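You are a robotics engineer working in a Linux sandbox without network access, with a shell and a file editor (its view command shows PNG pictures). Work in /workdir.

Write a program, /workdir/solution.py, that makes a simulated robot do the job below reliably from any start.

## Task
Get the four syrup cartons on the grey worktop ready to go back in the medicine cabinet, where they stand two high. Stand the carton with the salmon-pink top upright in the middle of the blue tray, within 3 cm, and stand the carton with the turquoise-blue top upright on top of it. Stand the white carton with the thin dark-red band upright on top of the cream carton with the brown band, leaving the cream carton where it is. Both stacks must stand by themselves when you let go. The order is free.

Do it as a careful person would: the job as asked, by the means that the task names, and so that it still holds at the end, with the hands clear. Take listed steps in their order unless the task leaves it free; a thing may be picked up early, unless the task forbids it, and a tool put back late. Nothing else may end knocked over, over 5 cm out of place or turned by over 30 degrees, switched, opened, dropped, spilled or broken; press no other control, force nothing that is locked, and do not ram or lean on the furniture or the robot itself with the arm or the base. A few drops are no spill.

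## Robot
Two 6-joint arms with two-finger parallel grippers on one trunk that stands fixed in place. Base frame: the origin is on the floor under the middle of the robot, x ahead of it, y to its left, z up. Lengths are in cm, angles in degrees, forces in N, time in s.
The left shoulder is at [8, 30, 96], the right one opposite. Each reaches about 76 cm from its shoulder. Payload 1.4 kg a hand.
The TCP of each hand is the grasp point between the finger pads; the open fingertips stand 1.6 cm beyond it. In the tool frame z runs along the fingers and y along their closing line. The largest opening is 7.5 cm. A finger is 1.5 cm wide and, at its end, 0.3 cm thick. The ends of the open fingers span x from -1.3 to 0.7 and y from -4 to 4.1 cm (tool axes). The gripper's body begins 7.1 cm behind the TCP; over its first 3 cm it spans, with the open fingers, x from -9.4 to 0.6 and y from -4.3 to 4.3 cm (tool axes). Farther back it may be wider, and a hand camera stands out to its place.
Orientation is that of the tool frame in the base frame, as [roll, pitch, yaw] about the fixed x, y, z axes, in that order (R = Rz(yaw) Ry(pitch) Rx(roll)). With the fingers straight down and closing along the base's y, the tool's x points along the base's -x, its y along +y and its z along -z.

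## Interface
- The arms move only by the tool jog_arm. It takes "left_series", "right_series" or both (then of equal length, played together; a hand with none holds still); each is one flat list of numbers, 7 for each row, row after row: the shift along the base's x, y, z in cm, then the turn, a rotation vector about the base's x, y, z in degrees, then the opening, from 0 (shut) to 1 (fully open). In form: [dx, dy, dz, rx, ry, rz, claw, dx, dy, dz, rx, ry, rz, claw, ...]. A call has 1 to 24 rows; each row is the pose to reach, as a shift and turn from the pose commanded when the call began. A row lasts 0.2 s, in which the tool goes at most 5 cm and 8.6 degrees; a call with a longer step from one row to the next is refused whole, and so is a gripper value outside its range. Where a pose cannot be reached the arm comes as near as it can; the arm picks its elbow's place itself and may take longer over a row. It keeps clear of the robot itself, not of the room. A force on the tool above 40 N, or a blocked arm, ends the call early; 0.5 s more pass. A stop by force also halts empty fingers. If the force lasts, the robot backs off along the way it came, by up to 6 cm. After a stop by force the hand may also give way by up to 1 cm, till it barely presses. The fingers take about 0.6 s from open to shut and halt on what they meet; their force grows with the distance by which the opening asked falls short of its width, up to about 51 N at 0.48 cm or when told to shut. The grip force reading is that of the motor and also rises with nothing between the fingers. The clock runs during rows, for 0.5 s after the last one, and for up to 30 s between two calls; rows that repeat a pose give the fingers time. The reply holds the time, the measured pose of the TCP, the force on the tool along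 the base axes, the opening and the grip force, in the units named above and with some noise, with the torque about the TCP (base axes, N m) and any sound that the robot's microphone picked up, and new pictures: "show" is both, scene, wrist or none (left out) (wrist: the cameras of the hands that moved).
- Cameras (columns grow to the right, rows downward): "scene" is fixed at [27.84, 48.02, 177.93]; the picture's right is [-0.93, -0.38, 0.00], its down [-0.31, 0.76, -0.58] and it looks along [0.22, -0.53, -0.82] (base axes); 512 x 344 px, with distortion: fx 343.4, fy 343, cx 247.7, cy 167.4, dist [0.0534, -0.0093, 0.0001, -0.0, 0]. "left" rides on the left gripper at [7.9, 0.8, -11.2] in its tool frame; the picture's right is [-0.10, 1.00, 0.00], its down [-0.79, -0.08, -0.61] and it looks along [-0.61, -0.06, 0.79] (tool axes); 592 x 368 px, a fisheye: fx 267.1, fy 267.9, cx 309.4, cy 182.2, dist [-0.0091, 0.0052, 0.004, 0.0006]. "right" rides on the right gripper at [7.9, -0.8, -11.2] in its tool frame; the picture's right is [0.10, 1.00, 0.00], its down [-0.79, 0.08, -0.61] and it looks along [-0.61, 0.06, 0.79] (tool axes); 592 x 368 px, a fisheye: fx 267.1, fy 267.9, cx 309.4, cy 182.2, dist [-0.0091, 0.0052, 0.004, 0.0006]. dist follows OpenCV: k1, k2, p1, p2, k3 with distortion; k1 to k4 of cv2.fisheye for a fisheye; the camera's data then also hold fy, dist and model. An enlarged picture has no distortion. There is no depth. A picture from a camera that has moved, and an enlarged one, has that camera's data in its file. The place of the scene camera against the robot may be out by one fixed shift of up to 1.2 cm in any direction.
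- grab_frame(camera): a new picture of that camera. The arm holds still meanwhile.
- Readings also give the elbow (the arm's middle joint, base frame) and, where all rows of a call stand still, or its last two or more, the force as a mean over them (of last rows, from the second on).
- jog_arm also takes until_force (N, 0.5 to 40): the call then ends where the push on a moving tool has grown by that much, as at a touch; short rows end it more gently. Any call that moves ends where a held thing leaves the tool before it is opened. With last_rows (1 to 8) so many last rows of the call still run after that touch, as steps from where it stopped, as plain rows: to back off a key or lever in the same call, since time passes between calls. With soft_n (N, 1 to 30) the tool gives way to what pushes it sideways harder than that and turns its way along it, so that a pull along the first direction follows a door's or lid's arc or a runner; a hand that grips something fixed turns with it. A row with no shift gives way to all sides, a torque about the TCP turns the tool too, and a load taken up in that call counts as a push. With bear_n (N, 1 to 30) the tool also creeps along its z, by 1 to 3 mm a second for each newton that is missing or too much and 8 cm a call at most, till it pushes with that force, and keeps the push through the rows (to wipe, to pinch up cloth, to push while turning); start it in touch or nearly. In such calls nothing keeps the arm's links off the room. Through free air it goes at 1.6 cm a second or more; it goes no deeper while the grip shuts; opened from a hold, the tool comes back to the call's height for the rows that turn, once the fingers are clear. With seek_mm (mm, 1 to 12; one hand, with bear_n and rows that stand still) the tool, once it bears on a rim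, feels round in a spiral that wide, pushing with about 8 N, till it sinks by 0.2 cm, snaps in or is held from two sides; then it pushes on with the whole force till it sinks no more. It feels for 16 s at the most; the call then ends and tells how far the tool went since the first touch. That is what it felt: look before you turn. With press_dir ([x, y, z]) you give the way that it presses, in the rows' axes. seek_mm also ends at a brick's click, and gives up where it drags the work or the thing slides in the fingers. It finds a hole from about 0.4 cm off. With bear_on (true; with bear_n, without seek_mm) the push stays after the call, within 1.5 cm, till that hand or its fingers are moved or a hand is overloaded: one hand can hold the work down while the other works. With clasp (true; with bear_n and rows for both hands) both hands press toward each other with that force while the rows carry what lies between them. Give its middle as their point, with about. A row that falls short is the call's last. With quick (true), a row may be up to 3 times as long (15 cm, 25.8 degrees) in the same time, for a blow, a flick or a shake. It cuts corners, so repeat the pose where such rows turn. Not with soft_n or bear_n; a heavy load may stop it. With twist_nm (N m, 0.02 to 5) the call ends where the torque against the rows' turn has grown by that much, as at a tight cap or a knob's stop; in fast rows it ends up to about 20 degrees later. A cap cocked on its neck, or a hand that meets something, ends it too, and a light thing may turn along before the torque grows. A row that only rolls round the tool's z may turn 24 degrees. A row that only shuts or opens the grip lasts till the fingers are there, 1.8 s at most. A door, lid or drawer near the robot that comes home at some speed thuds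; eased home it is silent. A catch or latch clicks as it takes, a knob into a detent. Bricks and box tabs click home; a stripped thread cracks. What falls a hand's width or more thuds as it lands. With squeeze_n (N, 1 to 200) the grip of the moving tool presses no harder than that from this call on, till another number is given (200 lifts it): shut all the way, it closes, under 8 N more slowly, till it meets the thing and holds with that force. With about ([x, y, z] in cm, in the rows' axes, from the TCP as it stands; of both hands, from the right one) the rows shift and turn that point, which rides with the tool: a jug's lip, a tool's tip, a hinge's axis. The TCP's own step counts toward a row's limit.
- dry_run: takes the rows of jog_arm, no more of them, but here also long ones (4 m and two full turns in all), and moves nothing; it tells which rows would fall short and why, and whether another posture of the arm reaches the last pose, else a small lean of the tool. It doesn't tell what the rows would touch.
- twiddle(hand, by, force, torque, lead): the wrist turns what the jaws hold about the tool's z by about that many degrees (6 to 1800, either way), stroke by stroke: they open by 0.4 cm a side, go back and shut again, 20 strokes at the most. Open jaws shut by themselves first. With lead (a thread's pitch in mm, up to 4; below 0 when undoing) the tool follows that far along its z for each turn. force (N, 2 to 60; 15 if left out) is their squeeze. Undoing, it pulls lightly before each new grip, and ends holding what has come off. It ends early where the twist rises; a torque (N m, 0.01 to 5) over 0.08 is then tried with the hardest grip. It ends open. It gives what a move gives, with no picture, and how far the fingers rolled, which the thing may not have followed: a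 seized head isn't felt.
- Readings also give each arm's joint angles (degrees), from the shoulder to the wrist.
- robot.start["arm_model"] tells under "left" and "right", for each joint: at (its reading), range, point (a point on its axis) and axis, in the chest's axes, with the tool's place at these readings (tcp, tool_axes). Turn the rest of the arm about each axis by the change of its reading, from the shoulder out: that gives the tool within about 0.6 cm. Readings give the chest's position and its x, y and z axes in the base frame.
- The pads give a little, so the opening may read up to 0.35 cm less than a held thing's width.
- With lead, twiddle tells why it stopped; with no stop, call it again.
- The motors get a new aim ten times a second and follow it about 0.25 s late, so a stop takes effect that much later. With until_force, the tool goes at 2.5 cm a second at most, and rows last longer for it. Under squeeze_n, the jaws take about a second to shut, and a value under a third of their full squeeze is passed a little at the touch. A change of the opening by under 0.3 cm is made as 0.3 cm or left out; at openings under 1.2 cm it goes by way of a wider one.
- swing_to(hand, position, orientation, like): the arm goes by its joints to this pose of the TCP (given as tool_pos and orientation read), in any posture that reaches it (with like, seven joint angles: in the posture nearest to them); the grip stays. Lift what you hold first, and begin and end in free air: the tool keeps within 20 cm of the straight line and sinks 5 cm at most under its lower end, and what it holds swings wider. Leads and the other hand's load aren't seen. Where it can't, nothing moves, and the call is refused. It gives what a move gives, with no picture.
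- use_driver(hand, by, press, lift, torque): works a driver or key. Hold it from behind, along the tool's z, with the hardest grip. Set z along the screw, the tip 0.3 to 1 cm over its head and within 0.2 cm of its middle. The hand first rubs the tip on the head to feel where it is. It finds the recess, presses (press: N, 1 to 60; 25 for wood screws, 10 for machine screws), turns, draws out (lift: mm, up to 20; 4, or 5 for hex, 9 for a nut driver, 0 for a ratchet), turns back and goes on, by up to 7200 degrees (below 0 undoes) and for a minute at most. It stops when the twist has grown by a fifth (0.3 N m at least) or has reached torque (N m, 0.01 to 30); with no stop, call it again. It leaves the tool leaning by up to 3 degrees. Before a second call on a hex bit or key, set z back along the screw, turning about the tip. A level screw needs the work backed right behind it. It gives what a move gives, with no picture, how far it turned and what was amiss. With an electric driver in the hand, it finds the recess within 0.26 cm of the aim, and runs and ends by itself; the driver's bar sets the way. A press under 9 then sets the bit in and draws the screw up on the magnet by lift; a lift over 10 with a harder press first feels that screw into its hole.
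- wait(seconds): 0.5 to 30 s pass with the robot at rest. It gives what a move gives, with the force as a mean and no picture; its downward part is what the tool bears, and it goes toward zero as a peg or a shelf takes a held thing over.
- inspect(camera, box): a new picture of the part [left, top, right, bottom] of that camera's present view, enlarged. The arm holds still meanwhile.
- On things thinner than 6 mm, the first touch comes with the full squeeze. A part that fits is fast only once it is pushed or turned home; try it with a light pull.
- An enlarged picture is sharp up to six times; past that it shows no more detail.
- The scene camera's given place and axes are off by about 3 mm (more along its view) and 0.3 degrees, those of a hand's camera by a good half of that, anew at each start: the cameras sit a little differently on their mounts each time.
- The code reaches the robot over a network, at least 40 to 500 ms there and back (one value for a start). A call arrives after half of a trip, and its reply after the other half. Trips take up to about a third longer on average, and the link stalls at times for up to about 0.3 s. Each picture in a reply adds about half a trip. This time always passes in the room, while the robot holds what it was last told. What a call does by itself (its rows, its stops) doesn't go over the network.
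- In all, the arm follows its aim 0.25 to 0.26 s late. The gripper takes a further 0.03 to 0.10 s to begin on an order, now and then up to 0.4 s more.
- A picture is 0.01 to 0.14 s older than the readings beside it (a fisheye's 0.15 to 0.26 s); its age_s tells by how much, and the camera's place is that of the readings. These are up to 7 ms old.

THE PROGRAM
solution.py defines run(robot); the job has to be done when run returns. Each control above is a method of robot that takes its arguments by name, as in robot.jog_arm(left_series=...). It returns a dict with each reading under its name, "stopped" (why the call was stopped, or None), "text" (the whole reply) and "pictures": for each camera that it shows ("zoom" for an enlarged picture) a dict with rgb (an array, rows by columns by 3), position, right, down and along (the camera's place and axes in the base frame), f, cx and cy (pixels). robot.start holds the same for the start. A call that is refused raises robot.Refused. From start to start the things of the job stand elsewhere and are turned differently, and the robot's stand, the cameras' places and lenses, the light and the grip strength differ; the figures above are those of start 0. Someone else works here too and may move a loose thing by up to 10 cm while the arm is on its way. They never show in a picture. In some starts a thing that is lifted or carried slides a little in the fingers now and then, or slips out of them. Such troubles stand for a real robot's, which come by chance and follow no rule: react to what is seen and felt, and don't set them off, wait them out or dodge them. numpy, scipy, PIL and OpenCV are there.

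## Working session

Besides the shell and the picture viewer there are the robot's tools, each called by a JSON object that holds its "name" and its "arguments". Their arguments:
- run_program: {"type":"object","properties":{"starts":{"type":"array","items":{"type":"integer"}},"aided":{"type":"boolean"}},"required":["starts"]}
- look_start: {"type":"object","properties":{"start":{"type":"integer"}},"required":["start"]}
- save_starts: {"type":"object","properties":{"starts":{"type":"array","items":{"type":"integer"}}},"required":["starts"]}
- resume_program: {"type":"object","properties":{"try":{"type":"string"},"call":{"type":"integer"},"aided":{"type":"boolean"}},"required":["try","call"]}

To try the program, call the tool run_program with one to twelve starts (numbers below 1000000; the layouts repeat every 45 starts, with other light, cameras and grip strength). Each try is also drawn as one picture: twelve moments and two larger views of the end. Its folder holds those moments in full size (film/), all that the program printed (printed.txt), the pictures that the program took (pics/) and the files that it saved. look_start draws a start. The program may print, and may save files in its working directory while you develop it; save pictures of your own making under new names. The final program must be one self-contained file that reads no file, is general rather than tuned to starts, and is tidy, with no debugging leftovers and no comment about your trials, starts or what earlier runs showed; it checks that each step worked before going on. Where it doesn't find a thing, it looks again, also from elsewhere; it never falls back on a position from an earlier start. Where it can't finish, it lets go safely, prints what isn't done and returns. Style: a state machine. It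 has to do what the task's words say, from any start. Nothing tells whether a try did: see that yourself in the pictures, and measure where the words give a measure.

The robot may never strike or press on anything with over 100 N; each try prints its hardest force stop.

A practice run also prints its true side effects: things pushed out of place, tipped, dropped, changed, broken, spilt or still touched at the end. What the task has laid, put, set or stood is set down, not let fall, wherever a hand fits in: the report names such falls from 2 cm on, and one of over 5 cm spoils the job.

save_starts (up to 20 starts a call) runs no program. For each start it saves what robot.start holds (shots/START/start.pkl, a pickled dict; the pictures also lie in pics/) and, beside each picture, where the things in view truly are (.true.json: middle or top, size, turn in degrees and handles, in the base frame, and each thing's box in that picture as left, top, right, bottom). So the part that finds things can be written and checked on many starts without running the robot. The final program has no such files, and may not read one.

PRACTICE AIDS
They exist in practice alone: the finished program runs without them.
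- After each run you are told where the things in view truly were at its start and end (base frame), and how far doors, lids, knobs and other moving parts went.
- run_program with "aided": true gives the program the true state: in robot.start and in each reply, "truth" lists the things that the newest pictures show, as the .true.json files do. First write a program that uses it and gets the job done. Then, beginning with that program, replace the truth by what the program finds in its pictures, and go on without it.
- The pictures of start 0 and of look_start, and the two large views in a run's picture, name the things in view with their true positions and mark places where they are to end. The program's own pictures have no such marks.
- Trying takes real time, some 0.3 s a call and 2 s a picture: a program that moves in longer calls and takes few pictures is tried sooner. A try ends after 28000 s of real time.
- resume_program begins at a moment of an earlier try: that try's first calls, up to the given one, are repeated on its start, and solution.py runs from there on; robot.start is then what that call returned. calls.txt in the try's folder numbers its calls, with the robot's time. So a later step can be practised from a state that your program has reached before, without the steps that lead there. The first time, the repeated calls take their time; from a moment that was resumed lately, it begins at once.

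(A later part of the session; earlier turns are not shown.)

{"name": "run_program", "arguments": {"starts": [212,224,225,227,228,231,232,233,235,238,239,241], "aided": true}}

```text
start 212: the program ran to its end; ended at 220 s after 159 calls; force stops 0; side effects: none; picture: runs/027_start212/film.png
truly, at the start (base frame, cm): vitamin C syrup carton middle [42.2, -9.4, 92.7], turned 178.0 degrees; blue stock tray top [67.1, -7.1, 87.3], turned 130.0 degrees; multivitamin carton middle [40.2, -26.5, 92.5], turned -159.0 degrees; allergy syrup carton middle [41.6, 17.0, 92.3], turned 79.0 degrees; cough syrup carton middle [40.2, 10.6, 92.3], turned -179.0 degrees; expired cough syrup carton middle [28.5, -78.5, 85.3], turned 174.0 degrees; top supply chest drawer middle [59.2, -5.0, 74.4], slid to 0.0 (shut 0.0, open 44.5); blue stock tray middle [67.1, -7.1, 89.5], turned 130.0 degrees
truly, at the end (base frame, cm): vitamin C syrup carton middle [67.5, -7.3, 93.1], turned -160.0 degrees; blue stock tray top [67.3, -7.0, 87.3], turned 129.0 degrees; multivitamin carton middle [67.7, -7.1, 104.3], turned -160.0 degrees; allergy syrup carton middle [40.3, 10.6, 103.0], turned 86.0 degrees; cough syrup carton middle [40.2, 10.6, 92.3], turned -179.0 degrees
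truly, parts that move: top supply chest drawer slides from 0 (shut) to 445 (open) mm: 0 at the start, 0 to 0 on the way, 0 at the end; second supply chest drawer slides from 0 (shut) to 445 (open) mm: 0 at the start, 0 to 0 on the way, 0 at the end
SHIFT cream [-3.09 -2.53] True
Setback: no longer in place: cream.
SHIFT cream [-6.54  7.18] True
Setback: no longer in place: cream.
Both stacks stand.

start 224: the program ran to its end; ended at 2226 s after 1421 calls; force stops 0; side effects: multi tipped; multi on the floor; multi was dropped, not set down; picture: runs/027_start224/film.png
truly, at the start (base frame, cm): vitamin C syrup carton middle [47.8, -16.0, 92.7], turned -159.0 degrees; blue stock tray top [75.4, -7.5, 87.3], turned -90.0 degrees; multivitamin carton middle [45.0, -22.9, 92.5], turned 177.0 degrees; allergy syrup carton middle [56.3, 12.7, 92.3], turned -93.0 degrees; cough syrup carton middle [45.9, -1.2, 92.3], turned 38.0 degrees; top supply chest drawer middle [64.2, -10.0, 74.4], slid to 0.0 (shut 0.0, open 44.5)
truly, at the end (base frame, cm): vitamin C syrup carton middle [47.8, -16.0, 92.7], turned -159.0 degrees; blue stock tray top [75.4, -7.5, 87.3], turned -90.0 degrees; allergy syrup carton middle [56.3, 12.7, 92.3], turned -93.0 degrees; cough syrup carton middle [45.9, -1.2, 92.3], turned 38.0 degrees
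truly, parts that move: top supply chest drawer slides from 0 (shut) to 445 (open) mm: 0 at the start, 0 to 0 on the way, 0 at the end; second supply chest drawer slides from 0 (shut) to 445 (open) mm: 0 at the start, 0 to 0 on the way, 0 at the end
SHIFT turquoise [-7.59  1.53] False
Setback: no longer in place: turquoise.
Setback: no longer in place: turquoise.
Setback: the left arm didn't arrive.
Setback: the left arm didn't arrive.
Setback: the left arm didn't arrive.
Setback: the left arm didn't arrive.
Setback: the left arm didn't arrive.
Setback: the left arm didn't arrive.
Setback: the left arm didn't arrive.
Setback: the left arm didn't arrive.
Setback: the left arm didn't arrive.
Setback: the left arm didn't arrive.
Setback: the left arm didn't arrive.
Setback: the left arm didn't arrive.
Setback: the left arm didn't arrive.
Setback: the left arm didn't arrive.
Setback: the left arm didn't arrive.
Setback: the left arm didn't arrive.
Not done: pink on tray, turquoise on pink, white on cream.

start 225: the program ran to its end; ended at 267 s after 166 calls; force stops 0; side effects: none; picture: runs/027_start225/film.png
truly, at the start (base frame, cm): vitamin C syrup carton middle [55.6, -17.0, 92.7], turned -153.0 degrees; blue stock tray top [81.3, -9.5, 87.3], turned -91.0 degrees; multivitamin carton middle [65.0, -26.6, 92.5], turned 149.0 degrees; allergy syrup carton middle [59.7, 12.5, 92.3], turned -118.0 degrees; cough syrup carton middle [49.5, -1.4, 92.3], turned 161.0 degrees; top supply chest drawer middle [69.2, -10.0, 74.4], slid to 0.0 (shut 0.0, open 44.5); second supply chest drawer middle [69.2, -10.0, 60.9], slid to 0.0 (shut 0.0, open 44.5)
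truly, at the end (base frame, cm): vitamin C syrup carton middle [79.8, -9.5, 93.1], turned -176.0 degrees; blue stock tray top [81.4, -9.5, 87.3], turned -91.0 degrees; multivitamin carton middle [80.0, -9.6, 104.3], turned -164.0 degrees; allergy syrup carton middle [49.7, -1.6, 103.0], turned -108.0 degrees; cough syrup carton middle [49.5, -1.4, 92.3], turned 161.0 degrees
truly, parts that move: top supply chest drawer slides from 0 (shut) to 445 (open) mm: 0 at the start, 0 to 0 on the way, 0 at the end; second supply chest drawer slides from 0 (shut) to 445 (open) mm: 0 at the start, 0 to 0 on the way, 0 at the end
SHIFT white [-1.25 -3.37] False
Setback: no longer in place: white.
SHIFT tray [0.67 5.04] False
Setback: no longer in place: tray.
Both stacks stand.

start 227: the program ran to its end; ended at 368 s after 267 calls; force stops 0; side effects: none; picture: runs/027_start227/film.png
truly, at the start (base frame, cm): vitamin C syrup carton middle [54.4, -8.5, 92.7], turned -132.0 degrees; blue stock tray top [76.9, 2.3, 87.3], turned 21.0 degrees; multivitamin carton middle [65.7, -21.8, 92.5], turned -180.0 degrees; allergy syrup carton middle [55.0, 13.0, 92.3], turned -69.0 degrees; cough syrup carton middle [56.9, 5.6, 92.3], turned -79.0 degrees; top supply chest drawer middle [74.2, -5.0, 74.4], slid to 0.0 (shut 0.0, open 44.5)
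truly, at the end (base frame, cm): vitamin C syrup carton middle [75.4, 2.0, 93.1], turned -155.0 degrees; blue stock tray top [76.9, 2.3, 87.3], turned 21.0 degrees; multivitamin carton middle [75.2, 1.9, 104.3], turned -155.0 degrees; allergy syrup carton middle [56.8, 5.7, 103.0], turned -25.0 degrees; cough syrup carton middle [56.9, 5.6, 92.3], turned -79.0 degrees
truly, parts that move: top supply chest drawer slides from 0 (shut) to 445 (open) mm: 0 at the start, 0 to 0 on the way, 0 at the end; second supply chest drawer slides from 0 (shut) to 445 (open) mm: 0 at the start, 0 to 0 on the way, 0 at the end
Setback: the white carton didn't touch down where it should.
SHIFT pink [-6.11 -4.78] True
Setback: no longer in place: pink.
Setback: the right arm stopped: stopped in row 6 (right hand): the held thing left the tool; the commanded pose is now the measured one.
SHIFT pink [-4.38  0.02] False
Setback: no longer in place: pink.
Setback: the right arm stopped: stopped in row 6 (right hand): the held thing left the tool; the commanded pose is now the measured one.
Both stacks stand.

start 228: the program ran to its end; ended at 212 s after 147 calls; force stops 0; side effects: none; picture: runs/027_start228/film.png
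truly, at the start (base frame, cm): vitamin C syrup carton middle [38.4, -14.6, 92.7], turned 92.0 degrees; blue stock tray top [66.3, 10.2, 87.3], turned -40.0 degrees; multivitamin carton middle [46.5, -23.8, 92.5], turned 173.0 degrees; allergy syrup carton middle [39.1, 8.1, 92.3], turned -88.0 degrees; cough syrup carton middle [45.7, 4.3, 92.3], turned 1.0 degrees; blue stock tray middle [66.3, 10.2, 89.5], turned -40.0 degrees; top supply chest drawer middle [59.2, -5.0, 74.4], slid to 0.0 (shut 0.0, open 44.5)
truly, at the end (base frame, cm): vitamin C syrup carton middle [66.7, 10.2, 93.1], turned 162.0 degrees; blue stock tray top [66.3, 10.2, 87.3], turned -40.0 degrees; multivitamin carton middle [66.5, 10.2, 104.3], turned -146.0 degrees; allergy syrup carton middle [45.9, 4.4, 103.0], turned -89.0 degrees; cough syrup carton middle [45.7, 4.3, 92.3], turned 1.0 degrees
truly, parts that move: top supply chest drawer slides from 0 (shut) to 445 (open) mm: 0 at the start, 0 to 0 on the way, 0 at the end; second supply chest drawer slides from 0 (shut) to 445 (open) mm: 0 at the start, 0 to 0 on the way, 0 at the end
SHIFT cream [-0.62 -5.89] False
Setback: no longer in place: cream.
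Both stacks stand.

start 231: the program ran to its end; ended at 189 s after 158 calls; force stops 0; side effects: none; picture: runs/027_start231/film.png
truly, at the start (base frame, cm): vitamin C syrup carton middle [57.5, -4.4, 92.7], turned -89.0 degrees; blue stock tray top [76.3, -5.2, 87.3], turned 12.0 degrees; multivitamin carton middle [50.4, -23.3, 92.5], turned -7.0 degrees; allergy syrup carton middle [44.2, 11.5, 92.3], turned 88.0 degrees; cough syrup carton middle [47.2, 0.4, 92.3], turned 136.0 degrees; top supply chest drawer middle [64.2, -5.0, 74.4], slid to 0.0 (shut 0.0, open 44.5)
truly, at the end (base frame, cm): vitamin C syrup carton middle [75.6, -5.1, 93.1], turned -160.0 degrees; blue stock tray top [76.3, -5.2, 87.3], turned 12.0 degrees; multivitamin carton middle [75.6, -5.1, 104.3], turned 20.0 degrees; allergy syrup carton middle [47.2, 0.3, 103.0], turned 46.0 degrees; cough syrup carton middle [47.2, 0.4, 92.3], turned 136.0 degrees
truly, parts that move: top supply chest drawer slides from 0 (shut) to 445 (open) mm: 0 at the start, 0 to 0 on the way, 0 at the end; second supply chest drawer slides from 0 (shut) to 445 (open) mm: 0 at the start, 0 to 0 on the way, 0 at the end
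SHIFT tray [-2.83  3.38] True
Setback: no longer in place: tray.
SHIFT turquoise [-6.19  2.74] True
Setback: no longer in place: turquoise.
Both stacks stand.

start 232: the program ran to its end; ended at 196 s after 158 calls; force stops 0; side effects: none; picture: runs/027_start232/film.png
truly, at the start (base frame, cm): vitamin C syrup carton middle [51.3, -20.1, 92.7], turned -38.0 degrees; blue stock tray top [75.3, -12.1, 87.3], turned -169.0 degrees; multivitamin carton middle [45.0, -30.0, 92.5], turned 128.0 degrees; allergy syrup carton middle [55.6, 19.8, 92.3], turned -104.0 degrees; cough syrup carton middle [53.2, -1.3, 92.3], turned 172.0 degrees; top supply chest drawer middle [54.2, -5.0, 74.4], slid to 0.0 (shut 0.0, open 44.5); second supply chest drawer middle [54.2, -5.0, 60.9], slid to 0.0 (shut 0.0, open 44.5)
truly, at the end (base frame, cm): vitamin C syrup carton middle [75.6, -12.3, 93.1], turned 15.0 degrees; blue stock tray top [75.3, -12.1, 87.3], turned -169.0 degrees; multivitamin carton middle [75.4, -12.3, 104.3], turned 105.0 degrees; allergy syrup carton middle [53.4, -1.3, 103.0], turned -97.0 degrees; cough syrup carton middle [53.2, -1.3, 92.3], turned 172.0 degrees
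truly, parts that move: top supply chest drawer slides from 0 (shut) to 445 (open) mm: 0 at the start, 0 to 0 on the way, 0 at the end; second supply chest drawer slides from 0 (shut) to 445 (open) mm: 0 at the start, 0 to 0 on the way, 0 at the end
SHIFT cream [-5.13 -0.87] True
Setback: no longer in place: cream.
SHIFT turquoise [-2.76  0.34] False
Setback: no longer in place: turquoise.
Both stacks stand.

start 233: the program ran to its end; ended at 221 s after 169 calls; force stops 0; side effects: none; picture: runs/027_start233/film.png
truly, at the start (base frame, cm): vitamin C syrup carton middle [46.9, -19.9, 92.7], turned 71.0 degrees; blue stock tray top [69.7, -22.4, 87.3], turned 152.0 degrees; multivitamin carton middle [50.4, -26.4, 92.5], turned -3.0 degrees; allergy syrup carton middle [64.4, 1.5, 92.3], turned -170.0 degrees; cough syrup carton middle [46.0, -10.9, 92.3], turned 50.0 degrees; blue stock tray middle [69.7, -22.4, 89.5], turned 152.0 degrees; top supply chest drawer middle [64.2, -5.0, 74.4], slid to 0.0 (shut 0.0, open 44.5)
truly, at the end (base frame, cm): vitamin C syrup carton middle [69.6, -22.5, 93.1], turned 73.0 degrees; blue stock tray top [69.7, -22.4, 87.3], turned 152.0 degrees; multivitamin carton middle [69.7, -22.1, 104.3], turned -17.0 degrees; allergy syrup carton middle [46.2, -10.8, 103.0], turned -130.0 degrees; cough syrup carton middle [46.0, -10.9, 92.3], turned 50.0 degrees
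truly, parts that move: top supply chest drawer slides from 0 (shut) to 445 (open) mm: 0 at the start, 0 to 0 on the way, 0 at the end; second supply chest drawer slides from 0 (shut) to 445 (open) mm: 0 at the start, 0 to 0 on the way, 0 at the end
SHIFT white [-7.73 -4.19] False
Setback: no longer in place: white.
SHIFT turquoise [2.28 5.74] False
Setback: no longer in place: turquoise.
Both stacks stand.

start 235: the program ran to its end; ended at 266 s after 170 calls; force stops 0; side effects: none; picture: runs/027_start235/film.png
truly, at the start (base frame, cm): vitamin C syrup carton middle [46.7, -16.5, 92.7], turned -40.0 degrees; blue stock tray top [66.9, -0.4, 87.3], turned 15.0 degrees; multivitamin carton middle [45.9, -25.9, 92.5], turned -20.0 degrees; allergy syrup carton middle [49.2, 12.1, 92.3], turned 29.0 degrees; cough syrup carton middle [45.8, 3.4, 92.3], turned 68.0 degrees; blue stock tray middle [66.9, -0.4, 89.5], turned 15.0 degrees; top supply chest drawer middle [64.2, -5.0, 74.4], slid to 0.0 (shut 0.0, open 44.5)
truly, at the end (base frame, cm): vitamin C syrup carton middle [67.1, -0.5, 93.1], turned 26.0 degrees; blue stock tray top [66.9, -0.4, 87.3], turned 15.0 degrees; multivitamin carton middle [67.2, -0.2, 104.3], turned 26.0 degrees; allergy syrup carton middle [45.8, 3.3, 103.0], turned 68.0 degrees; cough syrup carton middle [45.8, 3.4, 92.3], turned 68.0 degrees
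truly, parts that move: top supply chest drawer slides from 0 (shut) to 445 (open) mm: 0 at the start, 0 to 0 on the way, 0 at the end; second supply chest drawer slides from 0 (shut) to 445 (open) mm: 0 at the start, 0 to 0 on the way, 0 at the end
SHIFT pink [0.94 2.89] False
Setback: no longer in place: pink.
SHIFT turquoise [-2.34 -0.22] False
Setback: no longer in place: turquoise.
Both stacks stand.

start 238: the program ran to its end; ended at 501 s after 316 calls; force stops 0; side effects: none; picture: runs/027_start238/film.png
truly, at the start (base frame, cm): vitamin C syrup carton middle [52.5, -17.4, 92.7], turned -99.0 degrees; blue stock tray top [73.2, -7.5, 87.3], turned -179.0 degrees; multivitamin carton middle [47.2, -25.1, 92.5], turned -67.0 degrees; allergy syrup carton middle [68.0, 18.8, 92.3], turned -18.0 degrees; cough syrup carton middle [58.4, 2.7, 92.3], turned -15.0 degrees; top supply chest drawer middle [54.2, -5.0, 74.4], slid to 0.0 (shut 0.0, open 44.5); second supply chest drawer middle [54.2, -5.0, 60.9], slid to 0.0 (shut 0.0, open 44.5)
truly, at the end (base frame, cm): vitamin C syrup carton middle [73.5, -7.6, 93.1], turned -71.0 degrees; blue stock tray top [73.2, -7.5, 87.3], turned -179.0 degrees; multivitamin carton middle [73.6, -7.7, 104.3], turned -161.0 degrees; allergy syrup carton middle [58.3, 2.6, 103.0], turned -15.0 degrees; cough syrup carton middle [58.4, 2.7, 92.3], turned -15.0 degrees
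truly, parts that move: top supply chest drawer slides from 0 (shut) to 445 (open) mm: 0 at the start, 0 to 0 on the way, 0 at the end; second supply chest drawer slides from 0 (shut) to 445 (open) mm: 0 at the start, 0 to 0 on the way, 0 at the end; third supply chest drawer slides from 0 (shut) to 445 (open) mm: 0 at the start, 0 to 0 on the way, 0 at the end
SHIFT turquoise [-2.32 -1.06] True
Setback: no longer in place: turquoise.
SHIFT pink [-6.64  4.75] False
Setback: no longer in place: pink.
Setback: the right arm stopped: stopped in row 16 (right hand): the held thing left the tool; the commanded pose is now the measured one.
Setback: the right arm stopped: stopped in row 7 (right hand): the held thing left the tool; the commanded pose is now the measured one.
Both stacks stand.

start 239: the program ran to its end; ended at 348 s after 195 calls; force stops 0; side effects: none; picture: runs/027_start239/film.png
truly, at the start (base frame, cm): vitamin C syrup carton middle [52.8, -31.9, 92.7], turned -140.0 degrees; blue stock tray top [71.0, -15.1, 87.3], turned 17.0 degrees; multivitamin carton middle [44.4, -27.0, 92.5], turned 178.0 degrees; allergy syrup carton middle [52.2, 12.9, 92.3], turned -43.0 degrees; cough syrup carton middle [49.5, -13.4, 92.3], turned -25.0 degrees; blue stock tray middle [71.0, -15.1, 89.5], turned 17.0 degrees; top supply chest drawer middle [64.2, -5.0, 74.4], slid to 0.0 (shut 0.0, open 44.5)
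truly, at the end (base frame, cm): vitamin C syrup carton middle [71.7, -15.0, 93.1], turned -167.0 degrees; blue stock tray top [71.0, -15.1, 87.3], turned 16.0 degrees; multivitamin carton middle [72.2, -14.8, 104.3], turned -167.0 degrees; allergy syrup carton middle [49.7, -13.7, 103.0], turned -25.0 degrees; cough syrup carton middle [49.5, -13.4, 92.3], turned -25.0 degrees
truly, parts that move: top supply chest drawer slides from 0 (shut) to 445 (open) mm: 0 at the start, 0 to 0 on the way, 0 at the end; second supply chest drawer slides from 0 (shut) to 445 (open) mm: 0 at the start, 0 to 0 on the way, 0 at the end
SHIFT turquoise [0.18 5.89] False
Setback: no longer in place: turquoise.
Setback: the right arm stopped: stopped in row 17 (right hand): the arm was blocked (hand on something outside); the commanded pose is now the measured one.
SHIFT cream [-6.50 -4.41] True
Setback: no longer in place: cream.
Both stacks stand.

start 241: the program ran to its end; ended at 201 s after 167 calls; force stops 0; side effects: none; picture: runs/027_start241/film.png
truly, at the start (base frame, cm): vitamin C syrup carton middle [47.5, -6.4, 92.7], turned -86.0 degrees; blue stock tray top [71.4, -8.0, 87.3], turned 180.0 degrees; multivitamin carton middle [47.8, -14.3, 92.5], turned -15.0 degrees; allergy syrup carton middle [49.8, 15.0, 92.3], turned 105.0 degrees; cough syrup carton middle [45.2, 1.4, 92.3], turned 32.0 degrees; top supply chest drawer middle [54.2, -5.0, 74.4], slid to 0.0 (shut 0.0, open 44.5); second supply chest drawer middle [54.2, -5.0, 60.9], slid to 0.0 (shut 0.0, open 44.5)
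truly, at the end (base frame, cm): vitamin C syrup carton middle [71.7, -7.7, 93.1], turned -161.0 degrees; blue stock tray top [71.4, -8.0, 87.3], turned 180.0 degrees; multivitamin carton middle [71.5, -7.9, 104.3], turned 19.0 degrees; allergy syrup carton middle [45.6, 1.5, 103.0], turned 122.0 degrees; cough syrup carton middle [45.2, 1.4, 92.3], turned 32.0 degrees
truly, parts that move: top supply chest drawer slides from 0 (shut) to 445 (open) mm: 0 at the start, 0 to 0 on the way, 0 at the end; second supply chest drawer slides from 0 (shut) to 445 (open) mm: 0 at the start, 0 to 0 on the way, 0 at the end
SHIFT tray [ 0.56 -2.38] True
Setback: no longer in place: tray.
SHIFT turquoise [-8.45  0.27] False
Setback: no longer in place: turquoise.
Both stacks stand.
```

```bash
cd /workdir/dev; ls; ls /workdir; wc -l ../src/*.py; cat brief.sh; cat x_moved.py; cat hooks.py
```

```text
aspect.pkl
atlas.jpg
atlas.pkl
atlas.webp
atlas1.py
atlas2.pkl
atlas2.py
atlas3.py
atlas4.py
atlas5.pkl
atlas5.py
atlas6.pkl
atlas6.py
atlas7.py
atlas8.pkl
atlas8.py
atlas9.pkl
atlas9.py
brief.sh
build.py
carve.py
collect.py
common.py
digest.py
edit.py
errfit.py
exp2.py
exp3.py
faces7.pkl
hand.pkl
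handerr.py
handerr2.py
hooks.py
hull.pkl
lag.py
lib0.py
plot.py
replay.py
rp.py
scene_err.pkl
sol.py
src_v1
src_v2
t35.py
t_aspect.py
t_deficit.py
t_dim.py
t_fail.py
t_find.py
t_find2.py
t_find3.py
t_hand.py
t_kin.py
t_lie.py
t_lie2.py
t_lie3.py
t_lie4.py
t_park.py
t_pick.py
t_plan.py
t_rank.py
t_rank2.py
t_rank3.py
t_route.py
t_route2.py
t_search.py
t_slides.py
t_tint.py
t_top.py
t_tray.py
t_tray2.py
t_traycal.py
views.pkl
views5.pkl
x_moved.py
x_pivot.py
dev
pics
runs
shots
solution.py
src
start0
view
  127 ../src/a_head.py
  106 ../src/b_arm.py
  299 ../src/c_vision.py
  116 ../src/d_belief.py
  374 ../src/e_plan.py
  280 ../src/f_rig.py
  250 ../src/g_job.py
  114 ../src/vision0.py
 1666 total
#!/bin/bash
# condensed log: brief.sh run [from-pattern] [to-pattern]
sed -e 's/innov\[[^]]*\] sd\[[^]]*\]//; s/ F\[[^]]*\]//; s/\[ \+/[/g; s/  */ /g' /workdir/runs/$1/log.txt | grep -v -e 'inspect' -e 'grab_frame' | cut -c1-${W:-170}
def _main(job):
    rng = np.random.default_rng(int(job.eyes.lenses['scene'].image.sum()) % 10000); n = [0]
    events = {int(k): None for k in rng.choice(6, 2, replace=False)}
    choose = job.choose
    def wrapped():
        if not job.belief.missing():
            if n[0] in events:
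                W = job.belief.world(); done = finished(W); fixed = done | {GOALS[d] for d in done}
                if job.holding(): names = [GOALS[job.move.name]] * 3 + [k for k in W if k != job.move.name]
                else: names = [k for k in GOALS] * 2 + list(W)
                names = [k for k in names if k not in fixed]
                for _ in range(100 if names else 0):
                    name = rng.choice(names); a = rng.uniform(0, 7); d = rng.uniform(2, 10) * np.array([np.cos(a), np.sin(a), 0])
                    T = moved(W[name], [*d, 0, 0, rng.uniform(-20, 20)]); W2 = {**W, name: T}
                    if all(gap(apply(W2[k], lattice(HALF[k], 4)), 0, solids(W2, k), 0) > 2.5 for k in SIZES if k not in fixed and not job.belief.holder[k]) and np.linalg.norm(T[:2, 3] - [6, 0]) < np.linalg.norm(W[name][:2, 3] - [6, 0]) + 2:
                        job.belief.anchor[name] = moved(job.belief.anchor[name], offset(W[name], T)); print('SHIFT', name, d[:2], job.holding()); break
            n[0] += 1
        return choose()
    job.choose = wrapped
    job.run()
# ======================= development hooks =======================
import builtins, pickle, time, traceback, functools, copy
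np.set_printoptions(precision=2, suppress=True, linewidth=200, floatmode='fixed')
_f = open('log.txt', 'w'); _LOG = []; _TRUTH = {}; _FITS = []; _G = {}; _SNAP = []
_NAMES = {'vitamin C syrup carton': 'pink', 'multivitamin carton': 'turquoise', 'allergy syrup carton': 'white', 'cough syrup carton': 'cream', 'blue stock tray': 'tray'}
def say(*a): builtins.print(*a, file=_f, flush=True)
def print(*a): say('PRINT', *a); builtins.print(*a)
def _truth(r):
    for t in r.get('truth', []):
        if t['name'] in _NAMES:
            n = _NAMES[t['name']]; old = _TRUTH.get(n); _TRUTH[n] = dict(t, call=len(_LOG) - 1)
class _Spy:
    def __init__(s, robot): s.r = robot; s.start = robot.start; s.Refused = robot.Refused; _truth(s.start); _LOG.append(('start', {}, s.start))
    def __getattr__(s, name):
        def call(**k):
            try: r = getattr(s.r, name)(**k)
            except s.r.Refused as e: say('REFUSED', name, e); raise
            _LOG.append((name, k, r)); _truth(r); n = len(_LOG) - 1
            if name == 'jog_arm':
                for h in SIDES:
                    if h + '_series' in k:
                        rows = np.reshape(k[h + '_series'], (-1, 7)); R = lambda r: frame(r[h + '_tool_pos'], Rotation.from_euler('xyz', r[h + '_orientation'], degrees=True).as_matrix())
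                        old = _G['job'].belief.read[h]; e = offset(moved(old, rows[-1, :6]), R(r))
                        extra = [l for l in r['text'].split('\n') if l and 'joints allow' not in l and not l.startswith(('left_', 'right_', 't:', 'chest', 'truth'))]
                        say(f"  #{n} t{r['t']} {h[0]} {len(rows)}r d{rows[-1, :3]} -> {R(r)[:3, 3]} err{e[:3]} {np.linalg.norm(e[3:]):.1f}deg sl{inverse(h, R(r))[1]:.2f} F{np.array(r[h + '_ft_force'])} o{r[h + '_opening']} g{r[h + '_gripper_force']}", {a: b for a, b in k.items() if 'series' not in a and a != 'squeeze_n'} or '', r['stopped'] or '', ' / '.join(extra)[:300])
            else: say(f'  #{n} {name}', k)
            return r
        return call
def _hook(owner, name, after):
    f = getattr(owner, name) if owner else globals()[name]
    @functools.wraps(f)
    def g(*a, **k):
        t0 = time.process_time(); r = f(*a, **k); _G['dt'] = time.process_time() - t0; after(r, *a, **k); return r
    setattr(owner, name, g) if owner else globals().__setitem__(name, g)
def _err(name):
    b = _G['job'].belief
    if name not in _TRUTH or name not in b.anchor: return ''
    t = _TRUTH[name]; p = np.array(t.get('centre', t.get('top'))); T = b.pose(name); e = T[:3, 3] - p
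    return f" T{'' if t['call'] == len(_LOG) - 1 else '(old)'} err{e[:2] if name == 'tray' else e}" + (f" tilt={t['tilt']}" if t.get('tilt') else '')
def _after_refine(fit, view, name, *a): _G.setdefault('fits', []).append(fit); _FITS.append((len(_LOG) - 1, view.camera, name, view.pose.copy(), fit.pose, fit.quality, fit.area))
def _fits():
    return ' '.join(f'q{f.quality:.2f}/{f.area:.0f}' for f in _G.pop('fits', []))
_take = Belief.take
def _take2(s, view, name, fit):
    expected, _, spread = s.expect(view, name); r = _take(s, view, name, fit)
    _G['innov'] = f"innov{offset(expected, fit.pose)} sd{np.sqrt(np.diag(spread))[:3]}" + ('' if r else ' GATED'); return r
Belief.take = _take2
_measure = Eyes.measure
def _measure2(rig, view, name):
    if not _SNAP or _SNAP[-1][0] != len(_LOG) - 1: _SNAP.append((len(_LOG) - 1, view.camera, copy.deepcopy(rig.belief.__dict__), {k: v for k, v in rig.arms.readings.items() if 'opening' in k}))
    return _measure(rig, view, name)
Eyes.measure = _measure2
def _after_measure(r, rig, view, name, *a):
    if r is None and not _G.get('fits'): return
    b = rig.belief; hand = ''
    if b.holder.get(name): T = np.linalg.inv(b.pose(name)) @ b.tool(b.holder[name]); hand = f' grip{T[:3, 3]} p{np.degrees(np.arcsin(-T[2, 2])):.1f} tilt{tilt(b.pose(name)):.1f} low{lowest(b.pose(name), HALF[name]):.2f}'
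    say(f"     {view.camera} {name} {r} {_fits()} {_G.pop('innov', '')}{hand}{_err(name)}")
def _show(m):
    return f"{m.name[:2]} {m.side[0]} c{m.cost:.0f} p{np.degrees(np.arcsin(-m.grip[2, 2])):.0f} s{np.hypot(*m.grip[:2, 3]):.1f} b{HALF[m.name][2] - m.grip[2, 3]:.1f} l{tilt(m.target):.0f} {m.support}{m.target[:2, 3]}"
_hook(None, 'refine', _after_refine)
_hook(Eyes, 'measure', _after_measure)
_hook(Eyes, 'identify', lambda r, rig, cam, name, pose, *a: say(f"     identify {cam} {name} at{pose[:3, 3]} tilt{tilt(pose):.0f} {r} {_fits()} {_G.pop('innov', '')}{_err(name)}"))
_hook(None, 'fit_tray', lambda f, *a: _G.__setitem__('tray', f and f'q{f.quality:.2f} {f.pose[:2, 3]}'))
_hook(Eyes, 'measure_tray', lambda r, rig, view: say(f"     tray {view.camera} {r} {_G.pop('tray', '')} {_G.pop('innov', '')}{_err('tray')}"))
_hook(Planner, 'plan', lambda ms, p, *a, **k: say('  PLAN', ms if not ms else ' | '.join(map(_show, ms)), f"{_G['dt']:.1f}s", np.array(list(p.lacking.values()))))
_hook(None, 'route', lambda r, *a: say(f"  route clear {r[1]:.1f} top {r[0][:, 2, 3].max():.0f} {_G['dt']:.1f}s"))
_init = Trouble.__init__
Trouble.__init__ = lambda s, *a: (say('TROUBLE', *a), _init(s, *a))[1]
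def _state(name):
    f = getattr(Job, name)
    @functools.wraps(f)
    def g(s): say('==', name, s.move.name if s.move else ''); return f(s)
    setattr(Job, name, g)
for _n in ('clear_view survey choose approach grasp carry set_down release verify recover give_up look_round look_closer put_back report').split():
    if hasattr(Job, _n): _state(_n)
def _main(job): job.run()
def run(robot):
    spy = _Spy(robot); t0 = time.process_time()
    if len(robot.start.get('pictures', {})) < 3 or robot.start.get('t', 1) > 0:
        spy.start = dict(robot.wait(seconds=0.5)); spy.start['pictures'] = {c: robot.grab_frame(camera=c)['pictures'][c] for c in ('scene', 'left', 'right')}
        Job.clear_view = lambda s: s.survey
    job = _G['job'] = Job(spy)
    try: _main(job)
    except Exception: say(traceback.format_exc()); builtins.print(traceback.format_exc()[-600:])
    finally:
        say('END cpu', round(time.process_time() - t0), 'calls', len(_LOG), {n: T[:3, 3] for n, T in job.belief.world().items()})
        for e in _LOG:
            for p in e[2].get('pictures', {}).values(): p['jpg'] = cv2.imencode('.jpg', p.pop('rgb'), [cv2.IMWRITE_JPEG_QUALITY, 95])[1]
        pickle.dump((_LOG, _FITS, _SNAP), open('log.pkl', 'wb'))
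```

```bash
cd /workdir/src; cat g_job.py
```

```text
# ---------------------------------------------------------------- the state machine

MOST_SETBACKS = 14
MOST_GRASPS = 16
SETBACKS_PER_GRIP = 3


class Job:
    """Each state is a method that does one step, checks it, and returns the next state.

    clear_view -> survey (-> look_closer -> look_round) -> choose
    choose -> approach -> grasp -> choose -> carry -> set_down -> release -> choose
    choose -> verify -> report
    any failed check -> recover -> survey
    a grip that keeps failing -> put_back -> carry
    nothing left to try -> give_up (-> put_back) -> report
    """

    def __init__(self, robot):
        self.belief = Belief()
        self.arms = Arms(robot, self.belief)
        self.eyes = Eyes(self.arms)
        self.move = self.origin = self.planned = self.worktop = None
        self.setbacks = self.setbacks_at_grasp = self.grasps = 0

    def run(self):
        state = self.clear_view
        while state:
            try:
                state = state()
            except Trouble as trouble:
                print(f"Setback: {trouble}.")
                self.setbacks += 1
                state = self.recover if self.setbacks < MOST_SETBACKS + 4 else self.report

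    # ------------------------------------------------------------ what the states share

    def holding(self):
        return self.move is not None and self.belief.load(self.move.side) is not None

    def gripping_pose(self):
        return self.belief.pose(self.move.name) @ self.move.grip

    def measured_grip(self):
        return np.linalg.inv(self.belief.pose(self.move.name)) @ self.belief.tool(self.move.side)

    def landing_pose(self):
        """The tool's pose at the planned target, kept in its place on the support as that is now seen."""
        target, support = self.move.target, self.move.support
        if support:
            target = frame(offset(self.planned[support], self.belief.pose(support))[:3]) @ target
        return target @ self.measured_grip()

    def free_opening(self, tool):
        side = self.move.side
        return finger_opening(side, self.move.name, tool, obstacles(self.belief.world(), side))

    def let_rest(self, *names):
        """Expect those of the named cartons that are known to have come to rest."""
        for name in names:
            if name in SIZES and name not in self.belief.missing():
                self.belief.put(name, at_rest(self.belief.world(), name), RESTING * 0.7)

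    def look_at_work(self):
        """Review the carton that is being moved, and the one it goes on, with all three cameras."""
        names = [name for name in (self.move.name, self.move.support) if name in SIZES]
        return [self.eyes.look(self.move.side), self.eyes.look("scene", *names),
                self.eyes.look(OTHER[self.move.side], *names)]

    def forget_gone(self, *reviews):
        """Forget the things that a picture misses and none shows in place, and name them."""
        gone = [name for name in HALF if any(review.get(name) is False for review in reviews)
                and not any(review.get(name) for review in reviews) and not self.belief.holder[name]]
        gone = [name for name in gone if name == "tray" or not self.eyes.look("scene", name).get(name)]
        for name in gone:
            self.belief.forget(name)
        return gone

    def check_places(self, *reviews):
        if gone := self.forget_gone(*reviews):
            raise Trouble(f"no longer in place: {', '.join(gone)}")

    # ------------------------------------------------------------ finding the things

    def clear_view(self):
        for side in SIDES:
            x, y, z = self.belief.read[side][:3, 3]
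            self.arms.follow(side, [frame([x, y, max(z, 102)]) @ tool_axes(84, 0), PARKED[side]])
        return self.survey

    def survey(self):
        for camera in ("scene", *SIDES):
            view = self.eyes.grab(camera)
            self.forget_gone(self.eyes.review(view))
            self.eyes.search(view, STANDING)
        return self.look_closer if self.belief.missing() else self.choose

    def look_closer(self):
        self.arms.park(*SIDES)
        for postures in (STANDING, LYING):
            if self.eyes.search(self.eyes.grab("scene"), postures):
                return self.choose
        for corner in product(*np.linspace(*FIELD, 5)[1::2].T):
            tile = np.r_[corner, WORKTOP + 5] + lattice(np.r_[(FIELD[1] - FIELD[0]) / 4, 5], 2)
            if self.eyes.search(self.eyes.zoom("scene", tile), [*STANDING, *LYING]):
                return self.choose
        return self.look_round

    def look_round(self):
        for side in SIDES:
            for lookout in [] if self.belief.load(side) else LOOKOUTS[side]:
                self.arms.travel(side, lookout)
                view = self.eyes.grab(side)
                self.eyes.review(view)
                if self.eyes.search(view, [*STANDING, *LYING]):
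                    return self.choose
            self.arms.park(side)
        print(f"Not found: {', '.join(self.belief.missing())}.")
        return self.put_back if self.holding() else self.give_up

    # ------------------------------------------------------------ moving the cartons

    def choose(self):
        world = self.planned = self.belief.world()
        if self.setbacks >= MOST_SETBACKS or self.grasps > MOST_GRASPS:
            return self.give_up
        if self.belief.missing():
            return self.survey
        if self.holding() and self.setbacks - self.setbacks_at_grasp >= SETBACKS_PER_GRIP:
            return self.put_back
        if self.holding():
            self.move.grip = self.measured_grip()
        elif len(finished(world)) == len(GOALS):
            return self.verify
        if self.worktop is None:
            self.worktop = known_worktop(world)
        planner = Planner(self.worktop, {side: self.belief.lacking(side) for side in SIDES})
        moves = planner.plan(world, self.move if self.holding() else None)
        if not moves:
            print("There is no way to go on.")
            return self.give_up
        self.move = moves[0]
        self.arms.park(OTHER[self.move.side])
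        return self.carry if self.holding() else self.approach

    def approach(self):
        name, side = self.move.name, self.move.side
        depth = highest(self.belief.pose(name), HALF[name]) - self.gripping_pose()[2, 3]
        self.arms.travel(side, lifted(side, self.gripping_pose(), depth + HOVER))
        self.check_places(*self.look_at_work(), self.eyes.overview())
        self.arms.set_fingers(side, self.free_opening(self.gripping_pose()))
        self.arms.settle(side, self.gripping_pose(), depth + 2, depth + 3.5, 0.5)
        self.check_places(self.eyes.look(side))
        self.arms.settle(side, self.gripping_pose(), depth + 1, depth + 3.5, 0.3)
        height = self.belief.tool(side)[2, 3] - self.gripping_pose()[2, 3]
        self.arms.follow(side, lifted(side, self.gripping_pose(), np.linspace(height, 0, 5)[1:]), 1.2)
        return self.grasp

    def grasp(self):
        name, side = self.move.name, self.move.side
        self.check_places(self.eyes.look(side))
        self.arms.settle(side, self.gripping_pose(), -0.5, 0.2, 0.5)
        self.grasps, self.setbacks_at_grasp = self.grasps + 1, self.setbacks
        self.arms.set_fingers(side, 0)
        if not self.arms.grips(side, name):
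            raise Trouble(f"the fingers didn't close on the {name} carton")
        self.origin = gripped(self.belief.pose(name), self.belief.tool(side))
        self.belief.put(name, self.origin, IN_HAND, side)
        self.arms.rise(side, 3.5)
        self.eyes.look(side)
        return self.choose

    def carry(self):
        name, side = self.move.name, self.move.side
        self.arms.travel(side, lifted(side, self.landing_pose(), HOVER))
        self.belief.loosen(self.belief.part[name], IN_HAND)
        self.check_places(*self.look_at_work(), self.eyes.overview())
        return self.set_down

    def set_down(self):
        name, side, support = self.move.name, self.move.side, self.move.support
        self.arms.settle(side, self.landing_pose(), HOVER - 2, HOVER + 1, 0.5)
        for _ in range(4):
            self.arms.touch_down(side, self.landing_pose())
            self.belief.loosen(self.belief.part[name], IN_HAND / 2)
            if support in SIZES:
                self.belief.loosen(self.belief.part[support], ROCKING)
            self.check_places(*self.look_at_work(), self.eyes.overview())
            if drop(self.belief.world(), name) < 0.3:
                break
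        if not would_stand(self.belief.world(), name, support):
            raise Trouble(f"the {name} carton didn't touch down where it should")
        return self.release

    def release(self):
        name, side = self.move.name, self.move.side
        pose = self.belief.pose(name)
        self.arms.set_fingers(side, self.free_opening(self.belief.tool(side)))
        self.belief.put(name, pose, RESTING)
        self.let_rest(self.move.support, name)
        self.eyes.look(side)
        self.arms.rise(side, 7)
        self.check_places(*self.look_at_work())
        if self.move.support and name not in finished(self.belief.world()):
            raise Trouble(f"the {name} carton doesn't stand where it should")
        return self.choose

    def verify(self):
        self.arms.park(*SIDES)
        reviews = [self.eyes.look(camera, name, GOALS[name])
                   for camera in ("scene", *SIDES) for name in ("turquoise", "white")]
        self.check_places(*reviews, self.eyes.overview())
        if len(finished(self.belief.world())) < len(GOALS):
            raise Trouble("a carton is out of place")
        return self.report

    # ------------------------------------------------------------ when something goes wrong

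    def recover(self):
        if self.move:
            name, side = self.move.name, self.move.side
            if self.holding() and not self.arms.grips(side, name):
                self.belief.forget(name)
            if self.arms.claw[side] == 0 and not self.holding():
                self.arms.set_fingers(side, max(2 * HALF[name][0], self.arms.opening(side)) + 1.2)
            self.arms.back_off(side)
            self.let_rest(self.move.support)
        return self.survey

    def put_back(self):
        self.move.target, self.move.support = self.origin, None
        return self.carry

    def give_up(self):
        self.setbacks = max(self.setbacks, MOST_SETBACKS)
        if self.holding():
            return self.put_back
        self.arms.park(*SIDES)
        return self.report

    def report(self):
        world = {name: pose for name, pose in self.belief.world().items() if not self.belief.holder[name]}
        undone = [f"{name} on {support}" for name, support in GOALS.items() if name not in finished(world)]
        print(f"Not done: {', '.join(undone)}." if undone else "Both stacks stand.")


def run(robot):
    Job(robot).run()
```

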